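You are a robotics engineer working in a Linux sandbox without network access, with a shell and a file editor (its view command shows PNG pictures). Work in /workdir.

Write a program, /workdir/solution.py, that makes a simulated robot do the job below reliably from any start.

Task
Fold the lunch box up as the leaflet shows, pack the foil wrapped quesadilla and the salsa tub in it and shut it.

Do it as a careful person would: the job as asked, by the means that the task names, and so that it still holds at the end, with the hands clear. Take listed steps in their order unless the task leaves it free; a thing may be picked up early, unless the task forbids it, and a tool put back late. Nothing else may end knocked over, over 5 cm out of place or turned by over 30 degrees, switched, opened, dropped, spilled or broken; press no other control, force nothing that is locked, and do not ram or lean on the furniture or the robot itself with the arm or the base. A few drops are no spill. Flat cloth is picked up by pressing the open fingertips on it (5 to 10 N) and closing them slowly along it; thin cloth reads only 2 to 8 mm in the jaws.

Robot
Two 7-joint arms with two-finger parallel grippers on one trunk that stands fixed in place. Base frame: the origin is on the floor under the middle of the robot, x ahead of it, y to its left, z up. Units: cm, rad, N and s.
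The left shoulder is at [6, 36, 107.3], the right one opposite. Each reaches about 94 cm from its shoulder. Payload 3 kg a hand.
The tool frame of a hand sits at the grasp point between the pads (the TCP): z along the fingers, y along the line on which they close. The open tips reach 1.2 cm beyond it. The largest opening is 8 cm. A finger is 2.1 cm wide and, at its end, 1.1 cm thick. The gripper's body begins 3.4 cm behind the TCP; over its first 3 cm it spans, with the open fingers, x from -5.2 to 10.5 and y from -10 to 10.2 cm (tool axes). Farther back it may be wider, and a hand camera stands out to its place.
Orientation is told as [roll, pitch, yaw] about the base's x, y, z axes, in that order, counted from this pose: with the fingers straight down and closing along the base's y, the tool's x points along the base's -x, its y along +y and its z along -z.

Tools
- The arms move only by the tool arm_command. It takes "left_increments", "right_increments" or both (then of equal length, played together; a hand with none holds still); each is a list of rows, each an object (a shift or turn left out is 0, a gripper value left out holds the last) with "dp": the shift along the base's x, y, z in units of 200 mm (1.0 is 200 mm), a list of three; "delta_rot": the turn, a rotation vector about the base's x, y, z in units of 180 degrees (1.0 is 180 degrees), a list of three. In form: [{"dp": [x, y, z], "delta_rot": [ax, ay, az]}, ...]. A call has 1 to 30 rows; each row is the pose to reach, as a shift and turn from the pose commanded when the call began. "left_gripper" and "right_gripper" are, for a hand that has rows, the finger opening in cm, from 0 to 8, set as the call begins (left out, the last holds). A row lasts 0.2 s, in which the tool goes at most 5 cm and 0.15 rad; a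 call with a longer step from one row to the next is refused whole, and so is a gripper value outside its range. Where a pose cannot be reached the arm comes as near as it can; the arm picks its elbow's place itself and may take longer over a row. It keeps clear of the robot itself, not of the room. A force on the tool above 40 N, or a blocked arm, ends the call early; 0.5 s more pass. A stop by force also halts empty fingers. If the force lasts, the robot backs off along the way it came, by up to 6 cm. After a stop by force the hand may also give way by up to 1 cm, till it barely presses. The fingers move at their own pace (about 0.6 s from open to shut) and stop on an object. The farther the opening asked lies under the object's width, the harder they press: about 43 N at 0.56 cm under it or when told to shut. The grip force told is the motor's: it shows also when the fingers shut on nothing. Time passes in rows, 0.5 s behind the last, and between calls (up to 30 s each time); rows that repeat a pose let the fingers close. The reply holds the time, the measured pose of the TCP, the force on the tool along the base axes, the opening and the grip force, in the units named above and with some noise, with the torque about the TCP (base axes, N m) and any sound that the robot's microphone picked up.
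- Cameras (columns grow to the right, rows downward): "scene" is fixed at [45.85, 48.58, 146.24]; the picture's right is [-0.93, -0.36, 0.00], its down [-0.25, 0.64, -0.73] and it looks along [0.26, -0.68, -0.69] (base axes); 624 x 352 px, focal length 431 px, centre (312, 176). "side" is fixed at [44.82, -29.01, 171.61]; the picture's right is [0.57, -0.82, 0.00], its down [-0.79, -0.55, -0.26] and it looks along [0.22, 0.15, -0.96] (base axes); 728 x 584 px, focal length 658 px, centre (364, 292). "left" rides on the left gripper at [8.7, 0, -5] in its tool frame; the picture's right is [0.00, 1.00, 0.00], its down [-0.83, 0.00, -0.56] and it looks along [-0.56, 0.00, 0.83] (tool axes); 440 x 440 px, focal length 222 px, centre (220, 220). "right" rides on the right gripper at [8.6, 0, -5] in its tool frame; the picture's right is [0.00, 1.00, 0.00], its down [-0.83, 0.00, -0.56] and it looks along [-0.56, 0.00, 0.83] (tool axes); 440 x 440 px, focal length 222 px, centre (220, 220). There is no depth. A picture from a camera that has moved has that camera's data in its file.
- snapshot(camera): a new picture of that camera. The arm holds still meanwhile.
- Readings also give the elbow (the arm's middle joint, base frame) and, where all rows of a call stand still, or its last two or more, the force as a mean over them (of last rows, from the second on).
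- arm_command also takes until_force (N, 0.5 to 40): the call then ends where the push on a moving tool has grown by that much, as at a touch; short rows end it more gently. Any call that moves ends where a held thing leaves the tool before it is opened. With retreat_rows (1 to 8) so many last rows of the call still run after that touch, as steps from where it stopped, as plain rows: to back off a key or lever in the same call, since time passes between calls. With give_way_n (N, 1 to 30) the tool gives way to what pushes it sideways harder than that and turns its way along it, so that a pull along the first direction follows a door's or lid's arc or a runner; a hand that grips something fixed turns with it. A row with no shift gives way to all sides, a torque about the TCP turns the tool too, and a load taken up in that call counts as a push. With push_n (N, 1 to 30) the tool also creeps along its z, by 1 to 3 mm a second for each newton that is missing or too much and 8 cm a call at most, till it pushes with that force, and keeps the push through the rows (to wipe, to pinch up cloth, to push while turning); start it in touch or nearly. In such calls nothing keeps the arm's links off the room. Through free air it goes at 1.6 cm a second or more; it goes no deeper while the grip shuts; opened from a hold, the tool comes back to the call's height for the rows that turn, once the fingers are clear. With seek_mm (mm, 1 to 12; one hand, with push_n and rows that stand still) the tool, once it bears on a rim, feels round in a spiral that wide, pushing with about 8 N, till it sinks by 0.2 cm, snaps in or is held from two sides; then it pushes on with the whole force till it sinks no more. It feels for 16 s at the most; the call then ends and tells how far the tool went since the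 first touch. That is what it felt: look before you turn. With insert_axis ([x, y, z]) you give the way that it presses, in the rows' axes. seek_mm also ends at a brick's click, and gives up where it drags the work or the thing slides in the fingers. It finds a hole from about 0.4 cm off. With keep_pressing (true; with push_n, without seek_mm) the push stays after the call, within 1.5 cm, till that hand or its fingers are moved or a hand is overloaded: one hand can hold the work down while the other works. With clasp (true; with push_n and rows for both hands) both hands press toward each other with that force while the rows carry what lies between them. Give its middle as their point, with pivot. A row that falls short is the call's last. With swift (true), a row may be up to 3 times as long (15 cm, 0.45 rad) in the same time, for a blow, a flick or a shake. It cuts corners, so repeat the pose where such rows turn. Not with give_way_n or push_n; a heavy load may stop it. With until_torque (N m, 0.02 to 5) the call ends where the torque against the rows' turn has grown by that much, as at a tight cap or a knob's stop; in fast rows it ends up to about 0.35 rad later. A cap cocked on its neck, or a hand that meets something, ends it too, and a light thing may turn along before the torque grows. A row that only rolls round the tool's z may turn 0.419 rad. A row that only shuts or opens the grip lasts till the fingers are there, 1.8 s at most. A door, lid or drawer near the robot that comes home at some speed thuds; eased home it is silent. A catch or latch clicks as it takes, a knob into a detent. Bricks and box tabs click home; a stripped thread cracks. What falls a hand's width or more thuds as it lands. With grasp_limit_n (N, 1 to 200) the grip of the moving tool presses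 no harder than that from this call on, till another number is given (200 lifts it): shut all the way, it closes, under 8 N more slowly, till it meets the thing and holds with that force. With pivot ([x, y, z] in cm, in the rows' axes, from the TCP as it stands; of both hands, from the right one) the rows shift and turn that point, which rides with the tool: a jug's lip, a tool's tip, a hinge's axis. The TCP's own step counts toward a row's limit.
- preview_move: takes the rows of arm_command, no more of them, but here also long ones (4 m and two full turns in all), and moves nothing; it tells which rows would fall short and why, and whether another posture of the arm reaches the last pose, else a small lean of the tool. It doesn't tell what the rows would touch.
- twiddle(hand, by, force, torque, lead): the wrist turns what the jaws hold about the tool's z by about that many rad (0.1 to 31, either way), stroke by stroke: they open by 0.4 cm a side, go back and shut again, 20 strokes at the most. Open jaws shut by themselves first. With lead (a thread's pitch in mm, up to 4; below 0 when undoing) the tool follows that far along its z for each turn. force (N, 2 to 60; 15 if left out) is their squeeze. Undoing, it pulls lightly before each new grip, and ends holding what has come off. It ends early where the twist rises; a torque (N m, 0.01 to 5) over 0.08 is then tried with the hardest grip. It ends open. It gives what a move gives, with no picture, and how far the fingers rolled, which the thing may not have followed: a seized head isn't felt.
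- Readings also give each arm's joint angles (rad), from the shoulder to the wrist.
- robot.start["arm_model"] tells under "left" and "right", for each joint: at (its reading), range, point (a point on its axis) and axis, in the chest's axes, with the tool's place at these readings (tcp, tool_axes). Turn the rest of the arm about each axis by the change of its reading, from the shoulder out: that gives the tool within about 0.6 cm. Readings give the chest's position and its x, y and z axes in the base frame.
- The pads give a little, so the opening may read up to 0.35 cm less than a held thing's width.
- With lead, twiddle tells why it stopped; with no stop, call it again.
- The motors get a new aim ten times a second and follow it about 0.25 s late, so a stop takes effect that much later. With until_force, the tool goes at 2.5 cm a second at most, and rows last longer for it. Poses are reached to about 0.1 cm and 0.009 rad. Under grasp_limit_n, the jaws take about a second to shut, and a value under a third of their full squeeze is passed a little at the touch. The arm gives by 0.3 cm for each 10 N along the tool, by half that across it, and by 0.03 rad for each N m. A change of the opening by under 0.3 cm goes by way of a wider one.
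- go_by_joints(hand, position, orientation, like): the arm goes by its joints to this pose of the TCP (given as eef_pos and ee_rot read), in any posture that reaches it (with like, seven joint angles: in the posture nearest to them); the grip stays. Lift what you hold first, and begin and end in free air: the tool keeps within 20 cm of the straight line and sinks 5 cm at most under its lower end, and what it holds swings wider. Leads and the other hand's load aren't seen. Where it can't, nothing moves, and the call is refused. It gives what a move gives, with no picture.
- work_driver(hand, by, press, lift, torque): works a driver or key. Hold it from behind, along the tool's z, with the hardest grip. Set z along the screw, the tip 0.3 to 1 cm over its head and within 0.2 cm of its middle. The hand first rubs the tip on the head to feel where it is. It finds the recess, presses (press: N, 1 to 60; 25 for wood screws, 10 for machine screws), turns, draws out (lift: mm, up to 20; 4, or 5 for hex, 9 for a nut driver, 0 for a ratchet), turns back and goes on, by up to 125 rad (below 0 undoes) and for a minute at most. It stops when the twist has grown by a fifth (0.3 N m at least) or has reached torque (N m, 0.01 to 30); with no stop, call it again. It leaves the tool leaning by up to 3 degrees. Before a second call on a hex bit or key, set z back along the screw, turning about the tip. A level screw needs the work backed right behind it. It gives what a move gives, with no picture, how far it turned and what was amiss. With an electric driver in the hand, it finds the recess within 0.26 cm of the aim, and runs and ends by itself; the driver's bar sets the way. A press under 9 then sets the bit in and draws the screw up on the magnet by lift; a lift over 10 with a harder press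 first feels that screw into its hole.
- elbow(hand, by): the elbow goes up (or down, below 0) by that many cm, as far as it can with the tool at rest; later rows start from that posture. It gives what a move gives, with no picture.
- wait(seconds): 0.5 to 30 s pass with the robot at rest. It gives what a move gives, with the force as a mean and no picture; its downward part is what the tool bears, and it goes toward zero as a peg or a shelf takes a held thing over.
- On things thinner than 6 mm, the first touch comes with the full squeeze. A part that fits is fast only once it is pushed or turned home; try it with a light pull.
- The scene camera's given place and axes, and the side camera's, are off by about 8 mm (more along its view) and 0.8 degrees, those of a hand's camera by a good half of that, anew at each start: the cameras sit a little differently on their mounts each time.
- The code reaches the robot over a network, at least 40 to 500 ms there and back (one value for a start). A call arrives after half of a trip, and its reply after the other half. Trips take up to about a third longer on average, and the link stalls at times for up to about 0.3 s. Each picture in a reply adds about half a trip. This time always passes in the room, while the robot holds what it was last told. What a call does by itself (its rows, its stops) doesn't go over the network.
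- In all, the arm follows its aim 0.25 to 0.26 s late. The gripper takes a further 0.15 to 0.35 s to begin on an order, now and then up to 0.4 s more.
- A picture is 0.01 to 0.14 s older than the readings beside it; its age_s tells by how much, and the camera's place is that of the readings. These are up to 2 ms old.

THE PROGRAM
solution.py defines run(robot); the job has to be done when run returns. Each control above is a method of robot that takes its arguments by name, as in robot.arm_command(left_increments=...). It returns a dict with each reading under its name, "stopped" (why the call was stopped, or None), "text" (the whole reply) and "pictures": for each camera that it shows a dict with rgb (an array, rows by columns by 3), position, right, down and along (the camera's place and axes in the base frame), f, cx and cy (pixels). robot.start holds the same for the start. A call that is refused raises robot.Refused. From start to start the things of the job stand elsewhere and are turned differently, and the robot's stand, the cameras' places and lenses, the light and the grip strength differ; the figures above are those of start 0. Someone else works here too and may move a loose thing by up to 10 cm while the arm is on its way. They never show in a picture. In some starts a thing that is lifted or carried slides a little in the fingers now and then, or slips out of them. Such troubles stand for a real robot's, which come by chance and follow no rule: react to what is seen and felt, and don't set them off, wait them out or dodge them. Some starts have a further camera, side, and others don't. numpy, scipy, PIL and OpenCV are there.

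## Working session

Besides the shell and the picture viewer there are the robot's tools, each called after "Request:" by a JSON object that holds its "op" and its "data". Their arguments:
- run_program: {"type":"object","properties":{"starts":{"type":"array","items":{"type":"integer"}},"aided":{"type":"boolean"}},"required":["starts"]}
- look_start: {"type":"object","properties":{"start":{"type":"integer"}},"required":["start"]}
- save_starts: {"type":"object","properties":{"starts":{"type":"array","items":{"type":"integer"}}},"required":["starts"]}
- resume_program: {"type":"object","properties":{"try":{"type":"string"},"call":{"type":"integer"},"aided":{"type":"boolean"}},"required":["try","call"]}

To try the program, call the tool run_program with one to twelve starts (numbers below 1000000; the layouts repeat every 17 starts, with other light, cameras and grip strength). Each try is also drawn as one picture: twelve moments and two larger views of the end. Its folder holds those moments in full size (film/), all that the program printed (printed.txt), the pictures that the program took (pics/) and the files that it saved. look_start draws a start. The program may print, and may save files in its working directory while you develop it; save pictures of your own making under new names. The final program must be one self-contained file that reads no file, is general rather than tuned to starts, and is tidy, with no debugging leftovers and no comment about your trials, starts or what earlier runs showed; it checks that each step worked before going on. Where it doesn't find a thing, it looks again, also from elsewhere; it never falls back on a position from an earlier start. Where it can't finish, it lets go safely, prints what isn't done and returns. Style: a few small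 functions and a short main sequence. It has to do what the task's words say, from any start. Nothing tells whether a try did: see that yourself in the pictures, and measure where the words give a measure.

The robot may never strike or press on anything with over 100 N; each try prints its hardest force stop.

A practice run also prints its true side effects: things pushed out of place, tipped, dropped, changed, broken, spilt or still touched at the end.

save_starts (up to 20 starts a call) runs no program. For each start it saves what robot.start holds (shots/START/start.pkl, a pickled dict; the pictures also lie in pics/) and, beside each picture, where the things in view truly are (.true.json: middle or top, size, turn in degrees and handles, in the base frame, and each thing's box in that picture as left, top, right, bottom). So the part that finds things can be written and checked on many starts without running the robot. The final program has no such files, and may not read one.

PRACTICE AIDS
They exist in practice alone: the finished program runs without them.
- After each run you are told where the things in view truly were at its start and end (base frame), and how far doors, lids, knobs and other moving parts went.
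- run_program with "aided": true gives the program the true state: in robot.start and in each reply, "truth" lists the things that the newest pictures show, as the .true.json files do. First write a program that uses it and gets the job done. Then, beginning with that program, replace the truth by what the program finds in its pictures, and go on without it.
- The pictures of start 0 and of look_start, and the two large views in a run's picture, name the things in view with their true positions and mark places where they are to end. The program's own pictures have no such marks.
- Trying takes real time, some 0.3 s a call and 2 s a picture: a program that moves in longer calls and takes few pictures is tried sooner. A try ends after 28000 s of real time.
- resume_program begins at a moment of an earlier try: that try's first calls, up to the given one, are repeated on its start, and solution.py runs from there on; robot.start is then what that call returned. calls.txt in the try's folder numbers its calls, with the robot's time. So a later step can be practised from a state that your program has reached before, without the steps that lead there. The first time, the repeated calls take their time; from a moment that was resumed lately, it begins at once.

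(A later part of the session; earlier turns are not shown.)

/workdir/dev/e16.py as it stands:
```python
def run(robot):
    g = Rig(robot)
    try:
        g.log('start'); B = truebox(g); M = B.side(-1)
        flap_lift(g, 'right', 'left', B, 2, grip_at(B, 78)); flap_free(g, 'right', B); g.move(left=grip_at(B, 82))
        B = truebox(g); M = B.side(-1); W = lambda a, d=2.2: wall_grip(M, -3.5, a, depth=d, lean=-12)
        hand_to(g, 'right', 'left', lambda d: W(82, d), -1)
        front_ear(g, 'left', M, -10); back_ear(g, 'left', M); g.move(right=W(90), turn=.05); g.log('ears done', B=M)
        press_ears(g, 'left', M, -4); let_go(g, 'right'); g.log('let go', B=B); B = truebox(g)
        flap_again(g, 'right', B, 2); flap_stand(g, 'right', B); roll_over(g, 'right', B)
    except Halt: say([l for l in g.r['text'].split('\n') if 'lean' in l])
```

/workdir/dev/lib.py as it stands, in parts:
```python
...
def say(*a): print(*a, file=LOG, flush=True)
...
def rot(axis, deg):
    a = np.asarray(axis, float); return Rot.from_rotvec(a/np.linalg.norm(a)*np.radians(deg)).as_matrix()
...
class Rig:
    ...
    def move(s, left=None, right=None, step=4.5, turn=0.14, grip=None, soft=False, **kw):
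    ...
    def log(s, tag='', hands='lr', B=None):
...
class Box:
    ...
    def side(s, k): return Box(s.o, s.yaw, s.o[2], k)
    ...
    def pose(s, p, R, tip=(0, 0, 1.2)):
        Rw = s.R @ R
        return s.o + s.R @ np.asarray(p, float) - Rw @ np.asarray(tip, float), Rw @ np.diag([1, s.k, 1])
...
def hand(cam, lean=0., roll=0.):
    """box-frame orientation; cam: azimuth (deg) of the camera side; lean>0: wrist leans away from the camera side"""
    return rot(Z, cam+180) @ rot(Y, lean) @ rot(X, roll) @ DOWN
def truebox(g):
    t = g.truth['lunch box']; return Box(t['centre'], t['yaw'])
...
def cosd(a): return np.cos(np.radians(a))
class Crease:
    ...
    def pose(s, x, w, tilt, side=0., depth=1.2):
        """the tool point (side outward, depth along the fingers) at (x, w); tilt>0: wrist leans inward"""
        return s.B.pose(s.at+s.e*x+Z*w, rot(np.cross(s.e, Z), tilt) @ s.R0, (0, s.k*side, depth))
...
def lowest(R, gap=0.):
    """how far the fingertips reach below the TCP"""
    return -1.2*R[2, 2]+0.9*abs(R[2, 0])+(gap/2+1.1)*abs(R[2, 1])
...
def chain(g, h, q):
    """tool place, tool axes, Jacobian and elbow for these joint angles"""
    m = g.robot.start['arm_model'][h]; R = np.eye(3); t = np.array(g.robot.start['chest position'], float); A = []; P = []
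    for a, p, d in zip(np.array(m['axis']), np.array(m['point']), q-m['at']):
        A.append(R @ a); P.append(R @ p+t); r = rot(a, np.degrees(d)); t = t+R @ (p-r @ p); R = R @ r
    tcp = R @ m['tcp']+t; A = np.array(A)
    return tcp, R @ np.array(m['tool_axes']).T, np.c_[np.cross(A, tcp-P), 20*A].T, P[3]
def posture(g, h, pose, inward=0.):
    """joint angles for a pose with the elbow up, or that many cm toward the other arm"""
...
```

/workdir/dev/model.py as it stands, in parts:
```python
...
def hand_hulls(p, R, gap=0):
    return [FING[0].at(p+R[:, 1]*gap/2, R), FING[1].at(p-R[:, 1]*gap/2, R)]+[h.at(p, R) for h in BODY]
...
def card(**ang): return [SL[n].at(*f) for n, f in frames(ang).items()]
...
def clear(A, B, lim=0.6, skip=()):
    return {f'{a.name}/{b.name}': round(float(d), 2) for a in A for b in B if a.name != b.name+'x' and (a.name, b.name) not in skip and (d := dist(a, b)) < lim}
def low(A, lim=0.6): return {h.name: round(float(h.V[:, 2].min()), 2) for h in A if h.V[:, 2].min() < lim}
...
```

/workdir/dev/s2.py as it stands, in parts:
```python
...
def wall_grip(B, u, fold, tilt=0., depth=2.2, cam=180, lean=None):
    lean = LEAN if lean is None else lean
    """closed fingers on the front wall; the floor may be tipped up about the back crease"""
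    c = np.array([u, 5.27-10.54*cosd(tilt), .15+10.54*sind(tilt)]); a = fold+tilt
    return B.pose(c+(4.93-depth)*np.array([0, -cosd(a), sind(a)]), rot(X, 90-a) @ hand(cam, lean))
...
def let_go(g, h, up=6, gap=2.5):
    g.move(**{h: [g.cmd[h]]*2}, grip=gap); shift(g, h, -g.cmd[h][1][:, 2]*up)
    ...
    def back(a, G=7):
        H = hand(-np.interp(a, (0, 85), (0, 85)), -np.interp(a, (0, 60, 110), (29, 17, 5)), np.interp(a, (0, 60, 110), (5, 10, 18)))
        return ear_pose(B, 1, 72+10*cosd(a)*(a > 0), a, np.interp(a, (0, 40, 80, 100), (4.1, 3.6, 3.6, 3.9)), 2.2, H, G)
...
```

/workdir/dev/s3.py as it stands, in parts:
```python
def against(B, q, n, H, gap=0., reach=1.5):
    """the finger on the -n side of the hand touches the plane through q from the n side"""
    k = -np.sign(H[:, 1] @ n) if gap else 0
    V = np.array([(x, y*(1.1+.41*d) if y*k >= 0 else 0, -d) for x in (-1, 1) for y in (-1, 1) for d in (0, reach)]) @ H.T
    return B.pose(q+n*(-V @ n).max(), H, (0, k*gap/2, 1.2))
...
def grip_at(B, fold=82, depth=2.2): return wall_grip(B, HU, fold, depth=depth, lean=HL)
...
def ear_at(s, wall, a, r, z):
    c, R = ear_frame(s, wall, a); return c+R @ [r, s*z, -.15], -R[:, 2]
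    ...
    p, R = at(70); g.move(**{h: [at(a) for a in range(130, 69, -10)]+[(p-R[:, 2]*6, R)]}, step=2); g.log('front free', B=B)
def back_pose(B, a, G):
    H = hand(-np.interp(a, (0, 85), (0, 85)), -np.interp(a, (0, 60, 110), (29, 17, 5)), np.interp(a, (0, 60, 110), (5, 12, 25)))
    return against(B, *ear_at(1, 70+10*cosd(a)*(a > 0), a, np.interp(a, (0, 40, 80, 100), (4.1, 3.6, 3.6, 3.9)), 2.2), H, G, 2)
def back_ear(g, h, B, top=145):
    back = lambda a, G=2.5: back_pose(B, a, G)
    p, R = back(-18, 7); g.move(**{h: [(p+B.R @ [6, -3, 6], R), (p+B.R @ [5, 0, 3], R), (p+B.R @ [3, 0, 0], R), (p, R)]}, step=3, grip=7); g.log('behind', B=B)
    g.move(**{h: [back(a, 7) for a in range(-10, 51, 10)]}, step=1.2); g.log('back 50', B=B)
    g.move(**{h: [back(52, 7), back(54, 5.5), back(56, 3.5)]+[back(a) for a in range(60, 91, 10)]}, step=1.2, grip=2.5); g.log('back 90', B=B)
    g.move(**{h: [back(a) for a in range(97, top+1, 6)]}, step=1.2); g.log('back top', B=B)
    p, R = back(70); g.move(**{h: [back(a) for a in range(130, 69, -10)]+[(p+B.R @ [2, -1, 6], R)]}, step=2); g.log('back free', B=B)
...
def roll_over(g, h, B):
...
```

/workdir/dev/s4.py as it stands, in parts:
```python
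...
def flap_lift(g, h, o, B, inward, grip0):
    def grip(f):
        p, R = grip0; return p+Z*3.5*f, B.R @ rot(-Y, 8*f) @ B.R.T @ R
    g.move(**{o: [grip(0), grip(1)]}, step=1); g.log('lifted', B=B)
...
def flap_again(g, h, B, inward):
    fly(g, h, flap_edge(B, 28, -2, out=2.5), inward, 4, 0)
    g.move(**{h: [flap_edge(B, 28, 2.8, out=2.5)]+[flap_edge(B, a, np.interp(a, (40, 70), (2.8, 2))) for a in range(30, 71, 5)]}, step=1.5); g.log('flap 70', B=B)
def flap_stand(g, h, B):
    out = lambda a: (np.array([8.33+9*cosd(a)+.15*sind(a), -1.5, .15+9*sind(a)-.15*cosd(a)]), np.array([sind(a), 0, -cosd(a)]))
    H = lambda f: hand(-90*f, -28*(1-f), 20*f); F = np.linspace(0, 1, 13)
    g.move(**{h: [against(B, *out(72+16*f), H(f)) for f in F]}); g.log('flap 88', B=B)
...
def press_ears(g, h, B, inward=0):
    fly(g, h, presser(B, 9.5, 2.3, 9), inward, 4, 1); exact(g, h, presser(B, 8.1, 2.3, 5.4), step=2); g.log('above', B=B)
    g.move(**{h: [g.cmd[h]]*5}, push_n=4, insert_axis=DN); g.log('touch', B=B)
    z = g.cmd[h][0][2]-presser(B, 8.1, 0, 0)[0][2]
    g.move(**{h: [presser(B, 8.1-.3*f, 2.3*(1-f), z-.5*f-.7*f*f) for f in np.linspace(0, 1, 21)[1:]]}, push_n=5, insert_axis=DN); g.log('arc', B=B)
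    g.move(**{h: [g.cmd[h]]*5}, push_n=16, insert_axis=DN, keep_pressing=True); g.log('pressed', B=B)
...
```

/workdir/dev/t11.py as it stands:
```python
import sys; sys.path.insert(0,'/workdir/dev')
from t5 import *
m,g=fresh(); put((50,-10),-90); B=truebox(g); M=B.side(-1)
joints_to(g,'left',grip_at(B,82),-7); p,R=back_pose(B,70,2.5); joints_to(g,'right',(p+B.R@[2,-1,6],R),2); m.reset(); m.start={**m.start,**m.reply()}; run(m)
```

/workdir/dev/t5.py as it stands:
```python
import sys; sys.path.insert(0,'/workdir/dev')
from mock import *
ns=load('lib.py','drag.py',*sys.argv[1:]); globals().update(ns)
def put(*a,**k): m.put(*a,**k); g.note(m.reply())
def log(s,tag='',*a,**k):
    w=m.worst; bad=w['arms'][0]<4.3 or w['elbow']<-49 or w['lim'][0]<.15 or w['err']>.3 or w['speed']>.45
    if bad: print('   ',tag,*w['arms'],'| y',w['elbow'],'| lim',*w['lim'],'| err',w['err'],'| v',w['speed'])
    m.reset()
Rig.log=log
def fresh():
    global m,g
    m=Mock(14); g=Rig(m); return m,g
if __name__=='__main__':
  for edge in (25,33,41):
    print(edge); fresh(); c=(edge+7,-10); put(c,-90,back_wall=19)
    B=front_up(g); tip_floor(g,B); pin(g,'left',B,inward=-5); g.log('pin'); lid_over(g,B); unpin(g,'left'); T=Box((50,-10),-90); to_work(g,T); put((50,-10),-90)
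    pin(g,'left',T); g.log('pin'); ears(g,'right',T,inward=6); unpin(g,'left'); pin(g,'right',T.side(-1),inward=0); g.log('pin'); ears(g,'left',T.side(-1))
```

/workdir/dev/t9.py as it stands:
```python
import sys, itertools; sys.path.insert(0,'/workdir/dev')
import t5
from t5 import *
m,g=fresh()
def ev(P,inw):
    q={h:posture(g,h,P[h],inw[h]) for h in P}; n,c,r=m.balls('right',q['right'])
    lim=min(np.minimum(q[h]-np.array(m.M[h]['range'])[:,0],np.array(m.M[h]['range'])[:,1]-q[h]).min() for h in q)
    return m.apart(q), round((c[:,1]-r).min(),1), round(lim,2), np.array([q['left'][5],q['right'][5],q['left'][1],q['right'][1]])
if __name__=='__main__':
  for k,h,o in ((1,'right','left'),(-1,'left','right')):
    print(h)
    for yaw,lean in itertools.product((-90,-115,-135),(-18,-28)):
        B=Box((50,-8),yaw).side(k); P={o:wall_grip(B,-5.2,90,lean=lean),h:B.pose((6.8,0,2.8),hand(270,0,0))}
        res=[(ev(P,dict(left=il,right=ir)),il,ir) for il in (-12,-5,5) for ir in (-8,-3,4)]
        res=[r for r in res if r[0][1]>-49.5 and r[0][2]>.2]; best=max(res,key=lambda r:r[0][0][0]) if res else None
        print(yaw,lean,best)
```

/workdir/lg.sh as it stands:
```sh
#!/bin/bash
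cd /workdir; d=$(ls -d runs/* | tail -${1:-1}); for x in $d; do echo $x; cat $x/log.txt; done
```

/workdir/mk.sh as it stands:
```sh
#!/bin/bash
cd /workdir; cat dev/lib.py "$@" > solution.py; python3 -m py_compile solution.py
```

```bash
cd /workdir && sed -i 's/return p+Z\*3.5\*f, B.R @ rot(-Y, 8\*f)/return p+Z*4.3*f, B.R @ rot(-Y, 6*f)/' dev/s4.py && python3 dev/t11.py s2.py s3.py s4.py e16.py | head -2; ./mk.sh dev/drag.py dev/s2.py dev/s3.py dev/s4.py dev/e16.py
```

```text
    lifted 13.5 l7 hand | y -42.1 | lim 0.07 l 6 | err 0 | v 0.42
    level 14.4 l7 hand | y -50.1 | lim 0.07 l 6 | err 0 | v 0.16
```

Request:
{"op": "resume_program", "data": {"try": "058_start14", "call": 86, "aided": true}}

```text
start 14: the program ran to its end; ended at 206 s after 22 calls; force stops 1, the hardest at 40 N; side effects: lunch front is still touched; picture: runs/061_start14/film.png
truly, at the start (base frame, cm): lunch box middle [46.8, -7.0, 74.1], turned -74.0 degrees; foil wrapped quesadilla middle [40.9, -37.6, 74.8], turned -6.0 degrees; lunch box inside top [47.2, -6.9, 74.3], turned -74.0 degrees; salsa tub middle [51.3, -33.1, 75.0], turned -116.0 degrees; lunch box left wall top middle [43.0, 6.3, 74.1], turned to 0.0 degrees (shut 90.0, open 0.0); lunch box left outer wall middle [43.8, 3.5, 74.1], turned to -0.0 degrees (shut 90.0, open 0.0); lunch box left inner wall middle [42.2, 9.0, 74.1], turned to 0.0 degrees (shut 90.0, open 0.0); lunch box left front ear middle [36.6, 0.8, 74.1], turned to -0.0 degrees (shut 90.0, open 0.0); lunch box right inner wall middle [51.4, -22.9, 74.1], turned to 0.0 degrees (shut 90.0, open 0.0); lunch box left back ear middle [51.3, 5.0, 74.1], turned to 0.0 degrees (shut 90.0, open 0.0); lunch box right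 wall top middle [50.7, -20.2, 74.1], turned to 0.0 degrees (shut 90.0, open 0.0); lunch box right front ear middle [42.3, -19.0, 74.1], turned to -0.0 degrees (shut 90.0, open 0.0); lunch box front wall middle [39.4, -9.1, 74.1], turned to 0.0 degrees (shut 90.0, open 0.0); green lid middle [41.8, 21.2, 75.2], turned 90.0 degrees; lunch box right outer wall middle [49.9, -17.4, 74.1], turned to -0.0 degrees (shut 90.0, open 0.0); lunch box back wall middle [54.3, -4.8, 74.1], turned to -0.0 degrees (shut 90.0, open 0.0)
truly, at the end (base frame, cm): lunch box middle [50.1, -9.9, 74.2], turned -90.0 degrees; foil wrapped quesadilla middle [40.9, -37.6, 74.8], turned -6.0 degrees; lunch box inside top [50.5, -9.9, 74.3], turned -90.0 degrees; salsa tub middle [51.3, -33.1, 75.0], turned -116.0 degrees; lunch box front wall middle [44.4, -9.9, 76.7], turned to 81.6 degrees (shut 90.0, open 0.0); lunch box right front ear middle [46.7, -18.3, 76.9], turned to 78.8 degrees (shut 90.0, open 0.0); lunch box left back ear middle [56.3, 0.4, 76.3], turned to -0.9 degrees (shut 90.0, open 0.0); lunch box right outer wall middle [50.0, -20.5, 75.4], turned to 28.9 degrees (shut 90.0, open 0.0); lunch box left lid wing middle [59.5, -0.9, 83.6], turned to 0.1 degrees (shut 90.0, open 0.0); lunch box right wall top middle [50.0, -23.0, 76.8], turned to 1.3 degrees (shut 90.0, open 0.0); lunch box right back ear middle [54.3, -18.6, 77.2], turned to 72.5 degrees (shut 90.0, open 0.0); lunch box left front ear middle [46.7, -1.3, 76.9], turned to 75.6 degrees (shut 90.0, open 0.0); lunch box back wall middle [56.4, -9.9, 76.5], turned to 66.0 degrees (shut 90.0, open 0.0); lunch box right inner wall middle [50.0, -25.4, 78.3], turned to 1.3 degrees (shut 90.0, open 0.0); lunch box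 left wall top middle [50.1, 3.9, 74.2], turned to 0.6 degrees (shut 90.0, open 0.0); lunch box left inner wall middle [50.1, 6.7, 74.3], turned to 0.4 degrees (shut 90.0, open 0.0)
truly, parts that move: lunch box left wall top turns from 90 (shut) to 0 (open) degrees: 0 at the start, -0.2 to 0.7 on the way, 0.6 at the end; lunch box left outer wall turns from 90 (shut) to 0 (open) degrees: -0 at the start, -0.1 to 2.5 on the way, 0.8 at the end; lunch box left inner wall turns from 90 (shut) to 0 (open) degrees: 0 at the start, 0 to 0.4 on the way, 0.4 at the end; lunch box left front ear turns from 90 (shut) to 0 (open) degrees: -0 at the start, -0.4 to 148.7 on the way, 75.6 at the end; lunch box right inner wall turns from 90 (shut) to 0 (open) degrees: 0 at the start, 0 to 8.7 on the way, 1.3 at the end; lunch box left back ear turns from 90 (shut) to 0 (open) degrees: 0 at the start, -1 to 0 on the way, -0.9 at the end; lunch box right wall top turns from 90 (shut) to 0 (open) degrees: 0 at the start, 0 to 9.6 on the way, 1.3 at the end; lunch box right front ear turns from 90 (shut) to 0 (open) degrees: -0 at the start, -0 to 155 on the way, 78.8 at the end
```

```bash
cd /workdir && ./lg.sh
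```

```text
runs/061_start14
[0] start: l[44.26 -4.29 78.21] F[-0.1 0.8 7.9] g0.29 r[52.66 -24.40 83.86] F[1.2 0.0 -0.1] g2.51 | FW=81 RBE=73 RFE=79 @50.2,-9.9,-90
[1] lifted: l[-5.75 -6.18 7.62] F[-0.5 -0.1 0.3] g0.27 e[-0.01 -0.12 -0.55] 0.5d r[14.55 2.46 9.83] F[-0.2 0.2 0.4] g2.51 ql[0.6 0.6 -0.1 2.3 -1.1 -0.5 0.1] | FW=62 LOW=2 RBE=72 RFE=79 @49.9,-10.2,-90 tilt18
[6] level: l[-5.86 -6.16 4.05] F[-3.1 -1.8 13.5] g0.27 e[-0.12 -0.10 0.18] 0.5d r[16.48 -3.09 4.75] F[1.3 -0.0 -1.4] g0.01 ql[0.7 0.6 -0.1 2.3 -1.0 -0.4 0.0] | BW=64 FW=78 RBE=72 RFE=79 RIW=9 ROW=31 RWT=10 @50.2,-9.6,-90
[7] flap 70: l[-5.85 -6.18 4.04] F[-2.5 -0.9 13.8] g0.26 e[-0.11 -0.12 0.17] 0.1d r[12.55 -2.99 9.01] F[1.2 -0.3 -0.7] g0.01 | BW=64? FW=77 RBE=77 RFE=82 RIW=6 ROW=66 RWT=7 @50.2,-9.6,-90
[8] flap free: l[-5.82 -6.19 4.05] F[0.3 -0.2 14.0] g0.26 e[-0.08 -0.13 0.18] 0.3d r[23.61 -3.11 10.19] F[0.4 0.2 1.6] g0.01 | BW=64 FW=77 RBE=77? RFE=79 ROW=29 @50.1,-9.7,-90
[14] both: l[44.23 -4.23 78.13] F[-4.1 3.2 19.7] g0.24 e[-0.17 -0.07 0.22] 0.2d r[44.20 -13.44 78.03] F[0.1 -0.3 1.2] g0.26 | BW=64 FW=82 RBE=72 RFE=79 ROW=29 @50.0,-9.8,-90
[19] front 90: l[9.82 -2.48 3.80] F[1.3 -0.8 -0.6] g0.00 r[-3.73 -5.73 4.03] F[-1.1 -0.3 1.3] g0.26 | BW=65 FW=82 LFE=85 RBE=72 RFE=79 ROW=29 @50.1,-10.0,-91
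[20] front top: l[6.81 -2.41 3.87] F[0.1 2.2 0.0] g0.00 | BW=66 FW=82 LFE=149 RBE=72 RFE=79 ROW=29 @50.1,-9.9,-90
[21] front free: l[12.78 -3.89 9.39] F[0.2 0.2 -0.4] g0.00 r[-3.69 -5.76 4.04] F[-1.0 -0.2 0.4] g0.26 | BW=66 FW=82 LFE=76 RBE=72 RFE=79 ROW=29 @50.1,-9.9,-90
   STOP stopped in row 10 (left hand): the force on the tool passed its limit at 40 N (the readings are from after the stop); the commanded pose is now the measured one
[22] HALT: l[63.33 4.68 75.88] F[-0.7 0.2 -0.1] g7.00 | BW=66 FW=82 LFE=76 RBE=72 RFE=79 ROW=29 @50.1,-9.9,-90
[]
```

```bash
cd /workdir && cat > dev/t12.py <<'E'
import sys; sys.path.insert(0,'/workdir/dev')
from t5 import *
import model as md
B=Box((0,0),0,0)
for a,G in ((-18,7),(-10,7),(0,7),(20,7),(40,7),(50,7),(60,2.5),(90,2.5),(120,2.5),(145,2.5)):
    p,R=back_pose(B,a,G); A=md.hand_hulls(p,R,G)
    for bw in (58,70):
        print(a,bw,p,md.low(A,1.2),md.clear(A,md.card(BW=bw,FW=82,RFE=77,RBE=max(a-6,0)),.5))
E
python3 dev/t12.py s2.py s3.py s4.py
```

```text
-18 58 [11.48 13.27  1.67] {'f+': 0.4, 'f-': -0.21, 'cam': 0.54} {'f+/RBE': 0.18, 'bbox/RLW': -0.11}
-18 70 [11.48 13.27  1.67] {'f+': 0.4, 'f-': -0.21, 'cam': 0.54} {}
-10 58 [12.02 12.68  1.88] {'f+': 0.62, 'f-': -0.0, 'cam': 0.76} {'f+/RBE': -0.1, 'bbox/RLW': -0.41}
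-10 70 [12.02 12.68  1.88] {'f+': 0.62, 'f-': -0.0, 'cam': 0.76} {'f+/RBE': 0.35}
0 58 [12.53 12.05  2.11] {'f+': 0.84, 'f-': 0.23, 'cam': 0.98} {'f+/RBE': -0.38, 'bbox/RLW': -0.53}
0 70 [12.53 12.05  2.11] {'f+': 0.84, 'f-': 0.23, 'cam': 0.98} {'f+/RBE': 0.1}
20 58 [13.9   9.71  2.85] {'f-': 0.82} {'f+/RBE': -0.73, 'bbox/RLW': -0.1}
20 70 [13.9   9.71  2.85] {'f-': 0.82} {'f+/RBE': -0.67, 'bbox/RLW': 0.23}
40 58 [14.62  7.71  3.01] {'f-': 0.82} {'f+/RBE': -0.75}
40 70 [14.62  7.71  3.01] {'f-': 0.82} {'f+/RBE': -0.61, 'bbox/RLW': 0.21}
50 58 [14.78  6.6   3.12] {'f-': 0.87} {'f+/RBE': -0.77}
50 70 [14.78  6.6   3.12] {'f-': 0.87} {'f+/RBE': -0.53, 'bbox/RLW': 0.39}
60 58 [12.88  4.27  3.71] {} {'f+/RBE': -0.66}
60 70 [12.88  4.27  3.71] {} {'f+/RBE': -0.44}
90 58 [10.91  2.52  4.2 ] {} {'f+/RBE': -0.44}
90 70 [10.91  2.52  4.2 ] {} {'f+/RBE': -0.37}
120 58 [8.86 2.62 4.42] {} {'f+/RBE': -0.13}
120 70 [8.86 2.62 4.42] {} {'f+/RBE': -0.28, 'bbox/RLW': 0.39}
145 58 [7.12 3.58 4.16] {} {'f+/RBE': -0.13}
145 70 [7.12 3.58 4.16] {} {'f+/RBE': -0.41, 'bbox/LID': 0.01, 'bbox/RLW': -0.14}
```

```bash
cd /workdir && python3 - <<'E'
s=open('dev/s3.py').read()
a=s.index('def back_pose'); b=s.index('def back_ear')
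s=s[:a]+'''def back_pose(B, a, G):
    H = hand(-np.interp(a, (0, 85), (0, 85)), -np.interp(a, (0, 60, 110), (32, 17, 5)), np.interp(a, (0, 60, 110), (0, 12, 25)))
    p, R = against(B, *ear_at(1, 70+10*cosd(a)*(a > 0), a, np.interp(a, (0, 40, 80, 100), (4.2, 3.7, 3.6, 3.9)), 2.2), H, G, 2)
    p[2] = max(p[2], B.o[2]+.9+lowest(R, G)); return p, R
'''+s[b:]
s=s.replace("p, R = back(-18, 7)","p, R = back(-22, 7)")
open('dev/s3.py','w').write(s)
E
sed -i 's/(-18,7)/(-22,7)/; s/,(60,2.5),(90,2.5),(120,2.5),(145,2.5)//' dev/t12.py; python3 dev/t12.py s2.py s3.py s4.py
```

```text
-22 58 [11.44 13.53  2.39] {'f+': 0.85, 'f-': 0.85, 'cam': 0.84} {'f+/RBE': 0.21, 'bbox/RLW': -0.51}
-22 70 [11.44 13.53  2.39] {'f+': 0.85, 'f-': 0.85, 'cam': 0.84} {}
-10 58 [12.3  12.72  2.39] {'f+': 0.85, 'f-': 0.85, 'cam': 0.84} {'f+/RBE': -0.08, 'bbox/RLW': -0.5}
-10 70 [12.3  12.72  2.39] {'f+': 0.85, 'f-': 0.85, 'cam': 0.84} {'f+/RBE': 0.39}
0 58 [12.84 12.07  2.39] {'f+': 0.85, 'f-': 0.85, 'cam': 0.84} {'f+/RBE': -0.35, 'bbox/RLW': -0.44}
0 70 [12.84 12.07  2.39] {'f+': 0.85, 'f-': 0.85, 'cam': 0.84} {'f+/RBE': 0.07}
20 58 [14.13  9.69  3.01] {} {'f+/RBE': -0.7, 'bbox/RLW': 0.25}
20 70 [14.13  9.69  3.01] {} {'f+/RBE': -0.66, 'bbox/RLW': 0.13}
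40 58 [14.76  7.64  3.1 ] {'f-': 1.03} {'f+/RBE': -0.7}
40 70 [14.76  7.64  3.1 ] {'f-': 1.03} {'f+/RBE': -0.6, 'bbox/RLW': 0.17}
50 58 [14.86  6.54  3.18] {'f-': 0.98} {'f+/RBE': -0.69}
50 70 [14.86  6.54  3.18] {'f-': 0.98} {'f+/RBE': -0.52, 'bbox/RLW': 0.43}
```

```bash
cd /workdir && python3 - <<'E'
s=open('dev/s3.py').read()
s=s.replace("(p+B.R @ [5, 0, 3], R), (p+B.R @ [3, 0, 0], R), (p, R)]}, step=3, grip=7)","(p+B.R @ [5, .7, 3], R), (p+B.R @ [2.5, .7, 0], R), (p+B.R @ [0, .7, 0], R)]}, step=3, grip=7)")
open('dev/s3.py','w').write(s)
E
cat > dev/e16.py <<'E'
def run(robot):
    g = Rig(robot)
    try:
        g.log('start'); B = truebox(g); M = B.side(-1); W = lambda a, d=2.2: wall_grip(M, -3.5, a, depth=d, lean=-12)
        back_ear(g, 'left', M); p, R = g.cmd['right']; c = B.o+B.R @ [0, -5.27, .15]; T = B.R @ rot(X, -8) @ B.R.T
        g.move(right=(c+T @ (p-c), T @ R), turn=.05); g.log('ears done', B=M)
        press_ears(g, 'left', M, -4); let_go(g, 'right'); g.log('let go', B=B); B = truebox(g)
        flap_again(g, 'right', B, 2); flap_stand(g, 'right', B); roll_over(g, 'right', B)
    except Halt: say([l for l in g.r['text'].split('\n') if 'lean' in l])
E
./mk.sh dev/drag.py dev/s2.py dev/s3.py dev/s4.py dev/e16.py; tail -3 runs/061_start14/calls.txt
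```

```text
106 200.4 s arm_command
107 203.1 s arm_command
108 205.8 s arm_command
```

Request:
{"op": "resume_program", "data": {"try": "061_start14", "call": 107, "aided": true}}

```text
start 14: the program ran to its end; ended at 263 s after 30 calls; force stops 0; side effects: lunch left front ear is still touched; lunch right dust is still touched; lunch right back ear is still touched; lunch left back ear is still touched; picture: runs/062_start14/film.png
truly, at the start (base frame, cm): lunch box middle [46.8, -7.0, 74.1], turned -74.0 degrees; foil wrapped quesadilla middle [40.9, -37.6, 74.8], turned -6.0 degrees; lunch box inside top [47.2, -6.9, 74.3], turned -74.0 degrees; salsa tub middle [51.3, -33.1, 75.0], turned -116.0 degrees; lunch box left wall top middle [43.0, 6.3, 74.1], turned to 0.0 degrees (shut 90.0, open 0.0); lunch box left outer wall middle [43.8, 3.5, 74.1], turned to -0.0 degrees (shut 90.0, open 0.0); lunch box left inner wall middle [42.2, 9.0, 74.1], turned to 0.0 degrees (shut 90.0, open 0.0); lunch box left front ear middle [36.6, 0.8, 74.1], turned to -0.0 degrees (shut 90.0, open 0.0); lunch box right inner wall middle [51.4, -22.9, 74.1], turned to 0.0 degrees (shut 90.0, open 0.0); lunch box left back ear middle [51.3, 5.0, 74.1], turned to 0.0 degrees (shut 90.0, open 0.0); lunch box right wall top middle [50.7, -20.2, 74.1], turned to 0.0 degrees (shut 90.0, open 0.0); lunch box right front ear middle [42.3, -19.0, 74.1], turned to -0.0 degrees (shut 90.0, open 0.0); lunch box front wall middle [39.4, -9.1, 74.1], turned to 0.0 degrees (shut 90.0, open 0.0); green lid middle [41.8, 21.2, 75.2], turned 90.0 degrees; lunch box right outer wall middle [49.9, -17.4, 74.1], turned to -0.0 degrees (shut 90.0, open 0.0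); lunch box back wall middle [54.3, -4.8, 74.1], turned to -0.0 degrees (shut 90.0, open 0.0)
truly, at the end (base frame, cm): lunch box middle [49.3, -9.1, 74.1], turned -99.0 degrees; foil wrapped quesadilla middle [40.9, -37.6, 74.8], turned -6.0 degrees; lunch box inside top [49.7, -9.1, 74.3], turned -99.0 degrees; salsa tub middle [51.3, -33.1, 75.0], turned -116.0 degrees; lunch box right back ear middle [51.6, -17.9, 77.0], turned to 80.1 degrees (shut 90.0, open 0.0); lunch box right outer wall middle [47.7, -19.8, 74.7], turned to 12.8 degrees (shut 90.0, open 0.0); lunch box left front ear middle [47.6, -1.0, 76.5], turned to 96.7 degrees (shut 90.0, open 0.0); lunch box left back ear middle [54.1, -1.5, 77.0], turned to 85.3 degrees (shut 90.0, open 0.0); lunch box right front ear middle [45.1, -16.8, 76.5], turned to 81.6 degrees (shut 90.0, open 0.0); lunch box right wall top middle [47.2, -22.5, 75.4], turned to 5.7 degrees (shut 90.0, open 0.0); lunch box left outer wall middle [51.0, 1.7, 74.2], turned to 0.7 degrees (shut 90.0, open 0.0); lunch box right inner wall middle [46.9, -24.8, 77.1], turned to 20.2 degrees (shut 90.0, open 0.0); lunch box left wall top middle [51.4, 4.6, 74.2], turned to 0.6 degrees (shut 90.0, open 0.0); lunch box front wall middle [44.2, -8.3, 76.7], turned to 91.3 degrees (shut 90.0, open 0.0); lunch box back wall middle [55.1, -9.9, 76.6], turned to 76.9 degrees (shut 90.0, open 0.0); lunch box left lid wing middle [58.4, -1.3, 84.1], turned to 1.3 degrees (shut 90.0, open 0.0)
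truly, parts that move: lunch box left wall top turns from 90 (shut) to 0 (open) degrees: 0 at the start, -0.1 to 0.6 on the way, 0.6 at the end; lunch box left outer wall turns from 90 (shut) to 0 (open) degrees: -0 at the start, -0 to 2.5 on the way, 0.7 at the end; lunch box left inner wall turns from 90 (shut) to 0 (open) degrees: 0 at the start, 0 to 0.4 on the way, 0.4 at the end; lunch box left front ear turns from 90 (shut) to 0 (open) degrees: -0 at the start, -0.4 to 149.2 on the way, 96.7 at the end; lunch box right inner wall turns from 90 (shut) to 0 (open) degrees: 0 at the start, 0 to 48.1 on the way, 20.2 at the end; lunch box left back ear turns from 90 (shut) to 0 (open) degrees: 0 at the start, -1 to 144.7 on the way, 85.3 at the end; lunch box right wall top turns from 90 (shut) to 0 (open) degrees: 0 at the start, 0 to 20.9 on the way, 5.7 at the end; lunch box right front ear turns from 90 (shut) to 0 (open) degrees: -0 at the start, -0 to 82 on the way, 81.6 at the end
```

```bash
cd /workdir && ./lg.sh
```

```text
runs/062_start14
[0] start: l[46.11 2.97 83.39] F[0.4 -0.4 -1.2] g0.00 r[44.28 -13.46 78.05] F[1.5 0.1 0.4] g0.25 | BW=66 FW=81 LFE=76 RBE=72 RFE=79 ROW=29 @50.1,-9.7,-90
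[1] behind: l[11.63 14.51 2.33] F[7.6 1.5 1.2] g7.02 e[0.19 0.28 -0.06] 0.6d r[-4.02 -5.84 4.03] F[-6.6 -1.0 0.6] g0.26 e[-0.26 -0.02 -0.02] 1.6d | BW=66 FW=82 LFE=76 LLW=6 RBE=72 RFE=79 ROW=29 @50.2,-10.3,-93
[2] back 50: l[14.81 6.84 3.20] F[1.2 0.4 0.6] g7.01 e[-0.05 0.30 0.02] 0.3d r[-3.83 -5.88 4.04] F[-0.1 -0.2 -0.9] g0.26 | BW=75 FW=81 LBE=38 LFE=76 RBE=72 RFE=79 ROW=29 @50.1,-9.9,-90
[3] back 90: l[10.87 2.58 4.24] F[0.1 0.3 0.5] g2.51 | BW=67 FW=81 LBE=87 LFE=76 RBE=72 RFE=79 ROW=29 @50.1,-9.8,-90
[4] back top: l[7.09 3.56 4.09] F[0.6 -0.6 0.6] g2.53 | BW=64 FW=81 LBE=145 LFE=76 RBE=72? RFE=79 ROW=29 @50.1,-9.9,-90
[5] back free: l[14.29 2.49 9.96] F[-0.5 0.6 -0.8] g2.53 | BW=64 FW=81 LBE=71 LFE=76 RBE=72 RFE=79 ROW=29 @50.1,-9.8,-90
[6] ears done: l[14.24 2.50 9.93] F[0.1 -0.9 0.0] g2.53 e[-0.14 -0.03 0.05] 0.2d r[-3.66 -5.40 4.17] F[0.3 -0.3 0.9] g0.26 e[0.10 -0.13 0.08] 0.4d | BW=65 FW=89 LBE=71 LFE=76 RBE=72 RFE=78 ROW=22 @50.0,-9.6,-90 tilt1
[11] above: l[8.91 2.34 6.89] F[2.0 -0.1 -0.2] g1.06 r[-3.70 -5.37 4.15] F[-1.9 -0.2 -0.3] g0.26 | BW=65 FW=89 LBE=71 LFE=76 RBE=72 RFE=79 ROW=21 @50.1,-9.8,-91 tilt1
[12] touch: l[8.88 2.35 6.61] F[2.8 0.8 0.2] g1.06 r[-3.72 -5.39 4.14] F[-3.2 -0.4 1.0] g0.26 | BW=64 FW=89 LBE=71 LFE=76 RBE=72 RFE=79 ROW=21 @50.1,-9.8,-91 tilt1
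[13] arc: l[8.65 0.06 5.27] F[4.8 2.0 0.7] g1.00 r[-3.79 -5.44 4.09] F[-4.6 -2.7 -0.5] g0.26 e[-0.03 -0.17 0.00] 1.0d | BW=75 FW=89 LBE=72 LFE=76 LLW=-2 RBE=72 RFE=79 ROW=21 @50.0,-9.9,-92
[14] pressed: l[8.52 0.06 5.03] F[4.9 -2.6 15.1] g0.98 r[-3.79 -5.43 4.04] F[-4.0 -0.1 -0.2] g0.26 e[-0.03 -0.16 -0.05] 1.2d | BW=75 FW=90 LBE=74 LFE=79 LLW=-3 RBE=72 RFE=79 ROW=16 @50.0,-9.9,-92
[16] let go: l[-8.43 0.09 4.95] F[-4.9 -2.2 19.1] g0.92 r[4.66 -5.52 9.78] F[-0.3 -0.3 -0.4] g2.48 e[-0.32 -0.22 -0.18] 0.4d | BW=76 FW=91 LBE=75 LFE=80 LLW=-3 RBE=72 RFE=80 ROW=13 @50.0,-10.0,-92
[20] flap 70: l[-8.97 0.07 4.95] F[-5.7 2.5 17.3] g0.92 e[-0.15 0.21 -0.08] 0.7d r[12.57 -2.96 8.90] F[2.1 -1.4 1.5] g0.00 e[0.06 0.04 -0.18] 0.0d | BW=76? FW=89 LBE=85 LFE=96 LLW=3 RBE=72 RFE=80 RIW=48 ROW=25 RWT=21 @49.7,-8.8,-97
[21] flap 88: l[-8.76 0.04 4.90] F[-3.0 2.5 16.4] g0.91 e[0.06 0.19 -0.13] 0.2d r[10.27 -1.48 10.25] F[-0.3 0.7 -0.3] g0.00 | BW=76? FW=91 LBE=85 LFE=97 RBE=72 RFE=80 RIW=20 ROW=16 RWT=6 @49.4,-8.9,-99
[22] b 50: l[-8.75 0.04 4.90] F[-2.0 2.7 16.0] g0.90 e[0.07 0.19 -0.13] 0.2d r[5.97 -1.39 9.41] F[-0.1 -0.3 -0.5] g0.00 e[0.01 0.11 -0.13] 0.2d | BW=76 FW=91 LBE=85 LFE=97 RBE=72 RFE=81 RIW=20? ROW=16 RWT=6? @49.4,-8.9,-99
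[23] b 85: l[-8.74 0.05 4.90] F[-2.2 3.8 15.6] g0.90 e[0.08 0.19 -0.13] 0.3d r[8.13 0.05 6.70] F[-0.2 0.7 0.2] g5.49 | BW=76? FW=91 LBE=85 LFE=97 RBE=72 RFE=81 RIW=20 ROW=16 RWT=6 @49.4,-8.9,-99
[24] b 105: l[-8.74 0.05 4.89] F[-2.2 2.3 16.7] g0.90 e[0.08 0.19 -0.14] 0.3d r[7.92 -0.03 5.31] F[0.2 0.1 0.1] g5.49 | BW=76? FW=91 LBE=85 LFE=97 RBE=72 RFE=81 RIW=20 ROW=16 RWT=6 @49.4,-8.9,-99
[25] b 135: l[-8.73 0.04 4.89] F[-2.4 1.8 16.1] g0.90 e[0.09 0.18 -0.14] 0.3d r[7.04 0.18 3.81] F[0.8 -0.4 -0.5] g3.67 e[0.07 0.18 0.01] 0.1d | BW=76 FW=91 LBE=85 LFE=97 RBE=73 RFE=81 RIW=20 ROW=16 RWT=6 @49.4,-8.9,-99
[26] b 155: l[-8.73 0.04 4.89] F[-2.7 2.9 15.4] g0.90 e[0.09 0.18 -0.14] 0.3d r[7.49 0.06 3.32] F[0.6 -0.4 0.2] g2.39 | BW=76 FW=91 LBE=85 LFE=97 RBE=73 RFE=81 RIW=20 RLW=-2 ROW=16 RWT=6 @49.4,-8.9,-99
[27] pinch: l[-8.73 0.04 4.89] F[-2.6 2.1 15.1] g0.90 e[0.09 0.18 -0.14] 0.2d r[8.23 0.10 3.11] F[-0.1 -0.4 -0.3] g0.81 | BW=76? FW=91 LBE=85 LFE=97 RBE=73 RFE=81 RIW=20 RLW=-5 ROW=16 RWT=6 @49.4,-8.9,-99
[28] down: l[-8.63 0.02 4.88] F[-1.3 4.4 16.6] g0.85 e[0.19 0.17 -0.15] 0.5d r[8.03 0.02 3.06] F[-3.3 -5.8 19.3] g0.39 e[-0.19 0.02 0.61] 1.0d | BW=76? FW=91 LBE=85 LFE=96 RBE=78 RFE=81 RIW=20 RLW=-4 ROW=15 RWT=6 @49.3,-9.0,-99
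[29] down: l[-8.61 0.01 4.84] F[-0.4 4.2 16.1] g0.83 e[0.21 0.16 -0.19] 0.6d r[7.98 0.07 2.54] F[-3.7 -2.9 20.1] g0.42 e[-0.24 0.07 0.69] 0.9d | BW=77 FW=91 LBE=85 LFE=97 RBE=79 RFE=81 RIW=20 RLW=-4? ROW=13 RWT=6 @49.3,-9.0,-99
[30] hard: l[-8.61 0.01 4.84] F[-0.3 3.7 16.6] g0.83 e[0.21 0.16 -0.19] 0.5d r[7.87 0.05 2.51] F[-5.8 -4.1 21.7] g0.29 e[-0.35 0.05 0.66] 1.7d | BW=77 FW=91 LBE=85 LFE=97 RBE=80 RFE=82 RIW=20 RLW=-4? ROW=13 RWT=6 @49.3,-9.1,-99
```

```bash
cd /workdir
cat > dev/t10.py <<'E'
import sys, itertools; sys.path.insert(0,'/workdir/dev')
from t9 import *
import model as md
B=Box((50,-10),-90); M=B.side(-1)
def ev2(P,I):
    r=ev(P,I); q=posture(g,'right',P['right'],I['right']); return '%s ymin %.1f lim %.2f'%(tuple(map(str,r[0])),r[1],r[2]),q, np.linalg.norm(chain(g,'right',q)[0]-P['right'][0]).round(1)
for lean in (10,20,30):
  for inw in (-6,0,8):
    R=wall_grip(M,-5.5,85,cam=0,lean=lean)
    print(lean,inw,*ev2(dict(right=R,left=grip_at(B,82)),dict(right=inw,left=-7)))
B0=Box((0,0),0,0); M0=B0.side(-1)
for lean in (20,30):
    R=md.hand_hulls(*wall_grip(M0,-5.5,85,cam=0,lean=lean),.3)
    print(lean,'card',md.clear(R,md.card(FW=85,BW=90,ROW=58,RFE=80,RBE=80),1.5,skip=[('f+','FW'),('f-','FW')]))
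    print('  L hold',md.clear(R,md.hand_hulls(*grip_at(B0,82),.3),2))
    for a in (0,90,145): print('  L front',a,md.clear(R,md.hand_hulls(*against(M0,*ear_at(-1,82,a,3.3,2.2),hand(-20,-22),reach=2),0),2))
    for a in (50,70,90,145): print('  L back',a,md.clear(R,md.hand_hulls(*back_pose(M0,a,2.5),2.5),2))
for lam,yaw in ((70,0),(75,18),(77,25)):
    for (u,v,z,bw) in ((8.1,2.3,5.4,65),(8,1.2,4.6,78),(7.6,0,3.5,92)):
        A=md.hand_hulls(*B0.pose((u,v,z),hand(180-yaw,lam),(-1.05,0,1.2)),1)
        print(lam,yaw,bw,md.low(A,3),md.clear(A,md.card(FW=90,BW=bw,RFE=77,RBE=72),1.6))
E
python3 dev/t10.py s2.py s3.py s4.py
```

```text
10 -6 ('3.4', 'l7', 'cam') ymin -43.9 lim 0.05 [ 0.04  0.38  0.36  2.67 -0.1  -0.03  2.03] 0.0
10 0 ('3.4', 'l7', 'cam') ymin -38.2 lim 0.24 [0.4  0.36 0.19 2.6  0.88 0.04 1.27] 0.0
10 8 ('3.4', 'l7', 'cam') ymin -31.1 lim 0.24 [ 1.08  0.41 -0.44  2.53  1.33  0.26  0.96] 0.0
20 -6 ('4.9', 'l7', 'cam') ymin -43.7 lim 0.24 [-0.07  0.43  0.62  2.54  1.31  0.03  0.73] 0.0
20 0 ('4.9', 'l7', 'cam') ymin -38.4 lim 0.24 [0.42 0.36 0.14 2.52 1.5  0.21 0.63] 0.0
20 8 ('4.9', 'l7', 'cam') ymin -31.4 lim 0.24 [ 1.12  0.42 -0.55  2.51  1.63  0.44  0.63] 0.0
30 -6 ('6.7', 'l7', 'cam') ymin -44.2 lim 0.24 [-0.04  0.4   0.5   2.51  1.61  0.26  0.37] 0.0
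30 0 ('6.7', 'l7', 'cam') ymin -38.8 lim 0.24 [ 0.49  0.35 -0.02  2.52  1.68  0.44  0.4 ] 0.0
30 8 ('6.7', 'l7', 'cam') ymin -33.6 lim 0.24 [ 1.15  0.44 -0.67  2.53  1.76  0.67  0.45] 0.0
20 card {'f+/RFE': 0.39, 'f-/RFE': 0.38, 'body/FW': 1.44, 'body/LID': 0.92, 'body/TF': 1.38, 'body/RFE': 1.35, 'body/RLW': 0.87, 'bbox/RWT': 1.32, 'bbox/RIW': -0.15}
  L hold {'cam/bbox': 1.49}
  L front 0 {}
  L front 90 {}
  L front 145 {'cam/bbox': 1.7}
  L back 50 {}
  L back 70 {}
  L back 90 {}
  L back 145 {}
30 card {'f+/RFE': -0.04, 'f-/RFE': 0.27, 'body/FW': 1.49, 'body/LID': 0.92, 'body/RIW': 0.98, 'body/RFE': 0.95, 'body/RLW': 0.8, 'bbox/ROW': 1.36, 'bbox/RWT': 0.71, 'bbox/RIW': -0.9}
  L hold {}
  L front 0 {}
  L front 90 {}
  L front 145 {}
  L back 50 {}
  L back 70 {}
  L back 90 {}
  L back 145 {}
70 0 65 {} {'f+/RBE': 0.3, 'f-/RBE': 0.69, 'body/RLW': 0.03}
70 0 78 {'bbox': 2.58} {'f+/RBE': -0.03, 'f-/RFE': 0.83, 'f-/RBE': 0.73, 'body/RLW': 0.24}
70 0 92 {'bbox': 1.48} {'f+/RFE': 0.86, 'f+/RBE': -0.19, 'f-/RFE': -0.24, 'f-/RBE': 0.98, 'body/RLW': 0.48, 'bbox/ROW': 1.18, 'bbox/RWT': 1.08, 'bbox/RIW': 1.13}
75 18 65 {'bbox': 2.81} {'f+/RBE': 0.19, 'f-/RFE': 1.54, 'f-/RBE': 0.83}
75 18 78 {'bbox': 2.01} {'f+/RBE': -0.05, 'f-/RFE': 0.67, 'f-/RBE': 0.92, 'bbox/ROW': 1.4, 'bbox/RWT': 1.41, 'bbox/RIW': 1.45}
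75 18 92 {'bbox': 0.91} {'f+/RFE': 0.54, 'f+/RBE': -0.13, 'f-/FW': 1.42, 'f-/RFE': -0.51, 'f-/RBE': 1.17, 'bbox/ROW': 0.51, 'bbox/RWT': 0.51, 'bbox/RIW': 0.57}
77 25 65 {'bbox': 2.59} {'f+/RBE': 0.2, 'f-/RFE': 1.4, 'f-/RBE': 0.94, 'body/FW': 1.24, 'body/RFE': 1.26}
77 25 78 {'bbox': 1.79} {'f+/RFE': 1.59, 'f+/RBE': -0.03, 'f-/RFE': 0.51, 'f-/RBE': 1.0, 'body/FW': 1.56, 'body/RFE': 1.56, 'bbox/ROW': 1.26, 'bbox/RWT': 1.25, 'bbox/RIW': 1.28}
77 25 92 {'bbox': 0.69, 'l7': 2.88} {'f+/RFE': 0.42, 'f+/RBE': -0.12, 'f-/FW': 1.15, 'f-/RFE': -0.65, 'f-/RBE': 1.22, 'bbox/ROW': 0.34, 'bbox/RWT': 0.34, 'bbox/RIW': 0.39}
```

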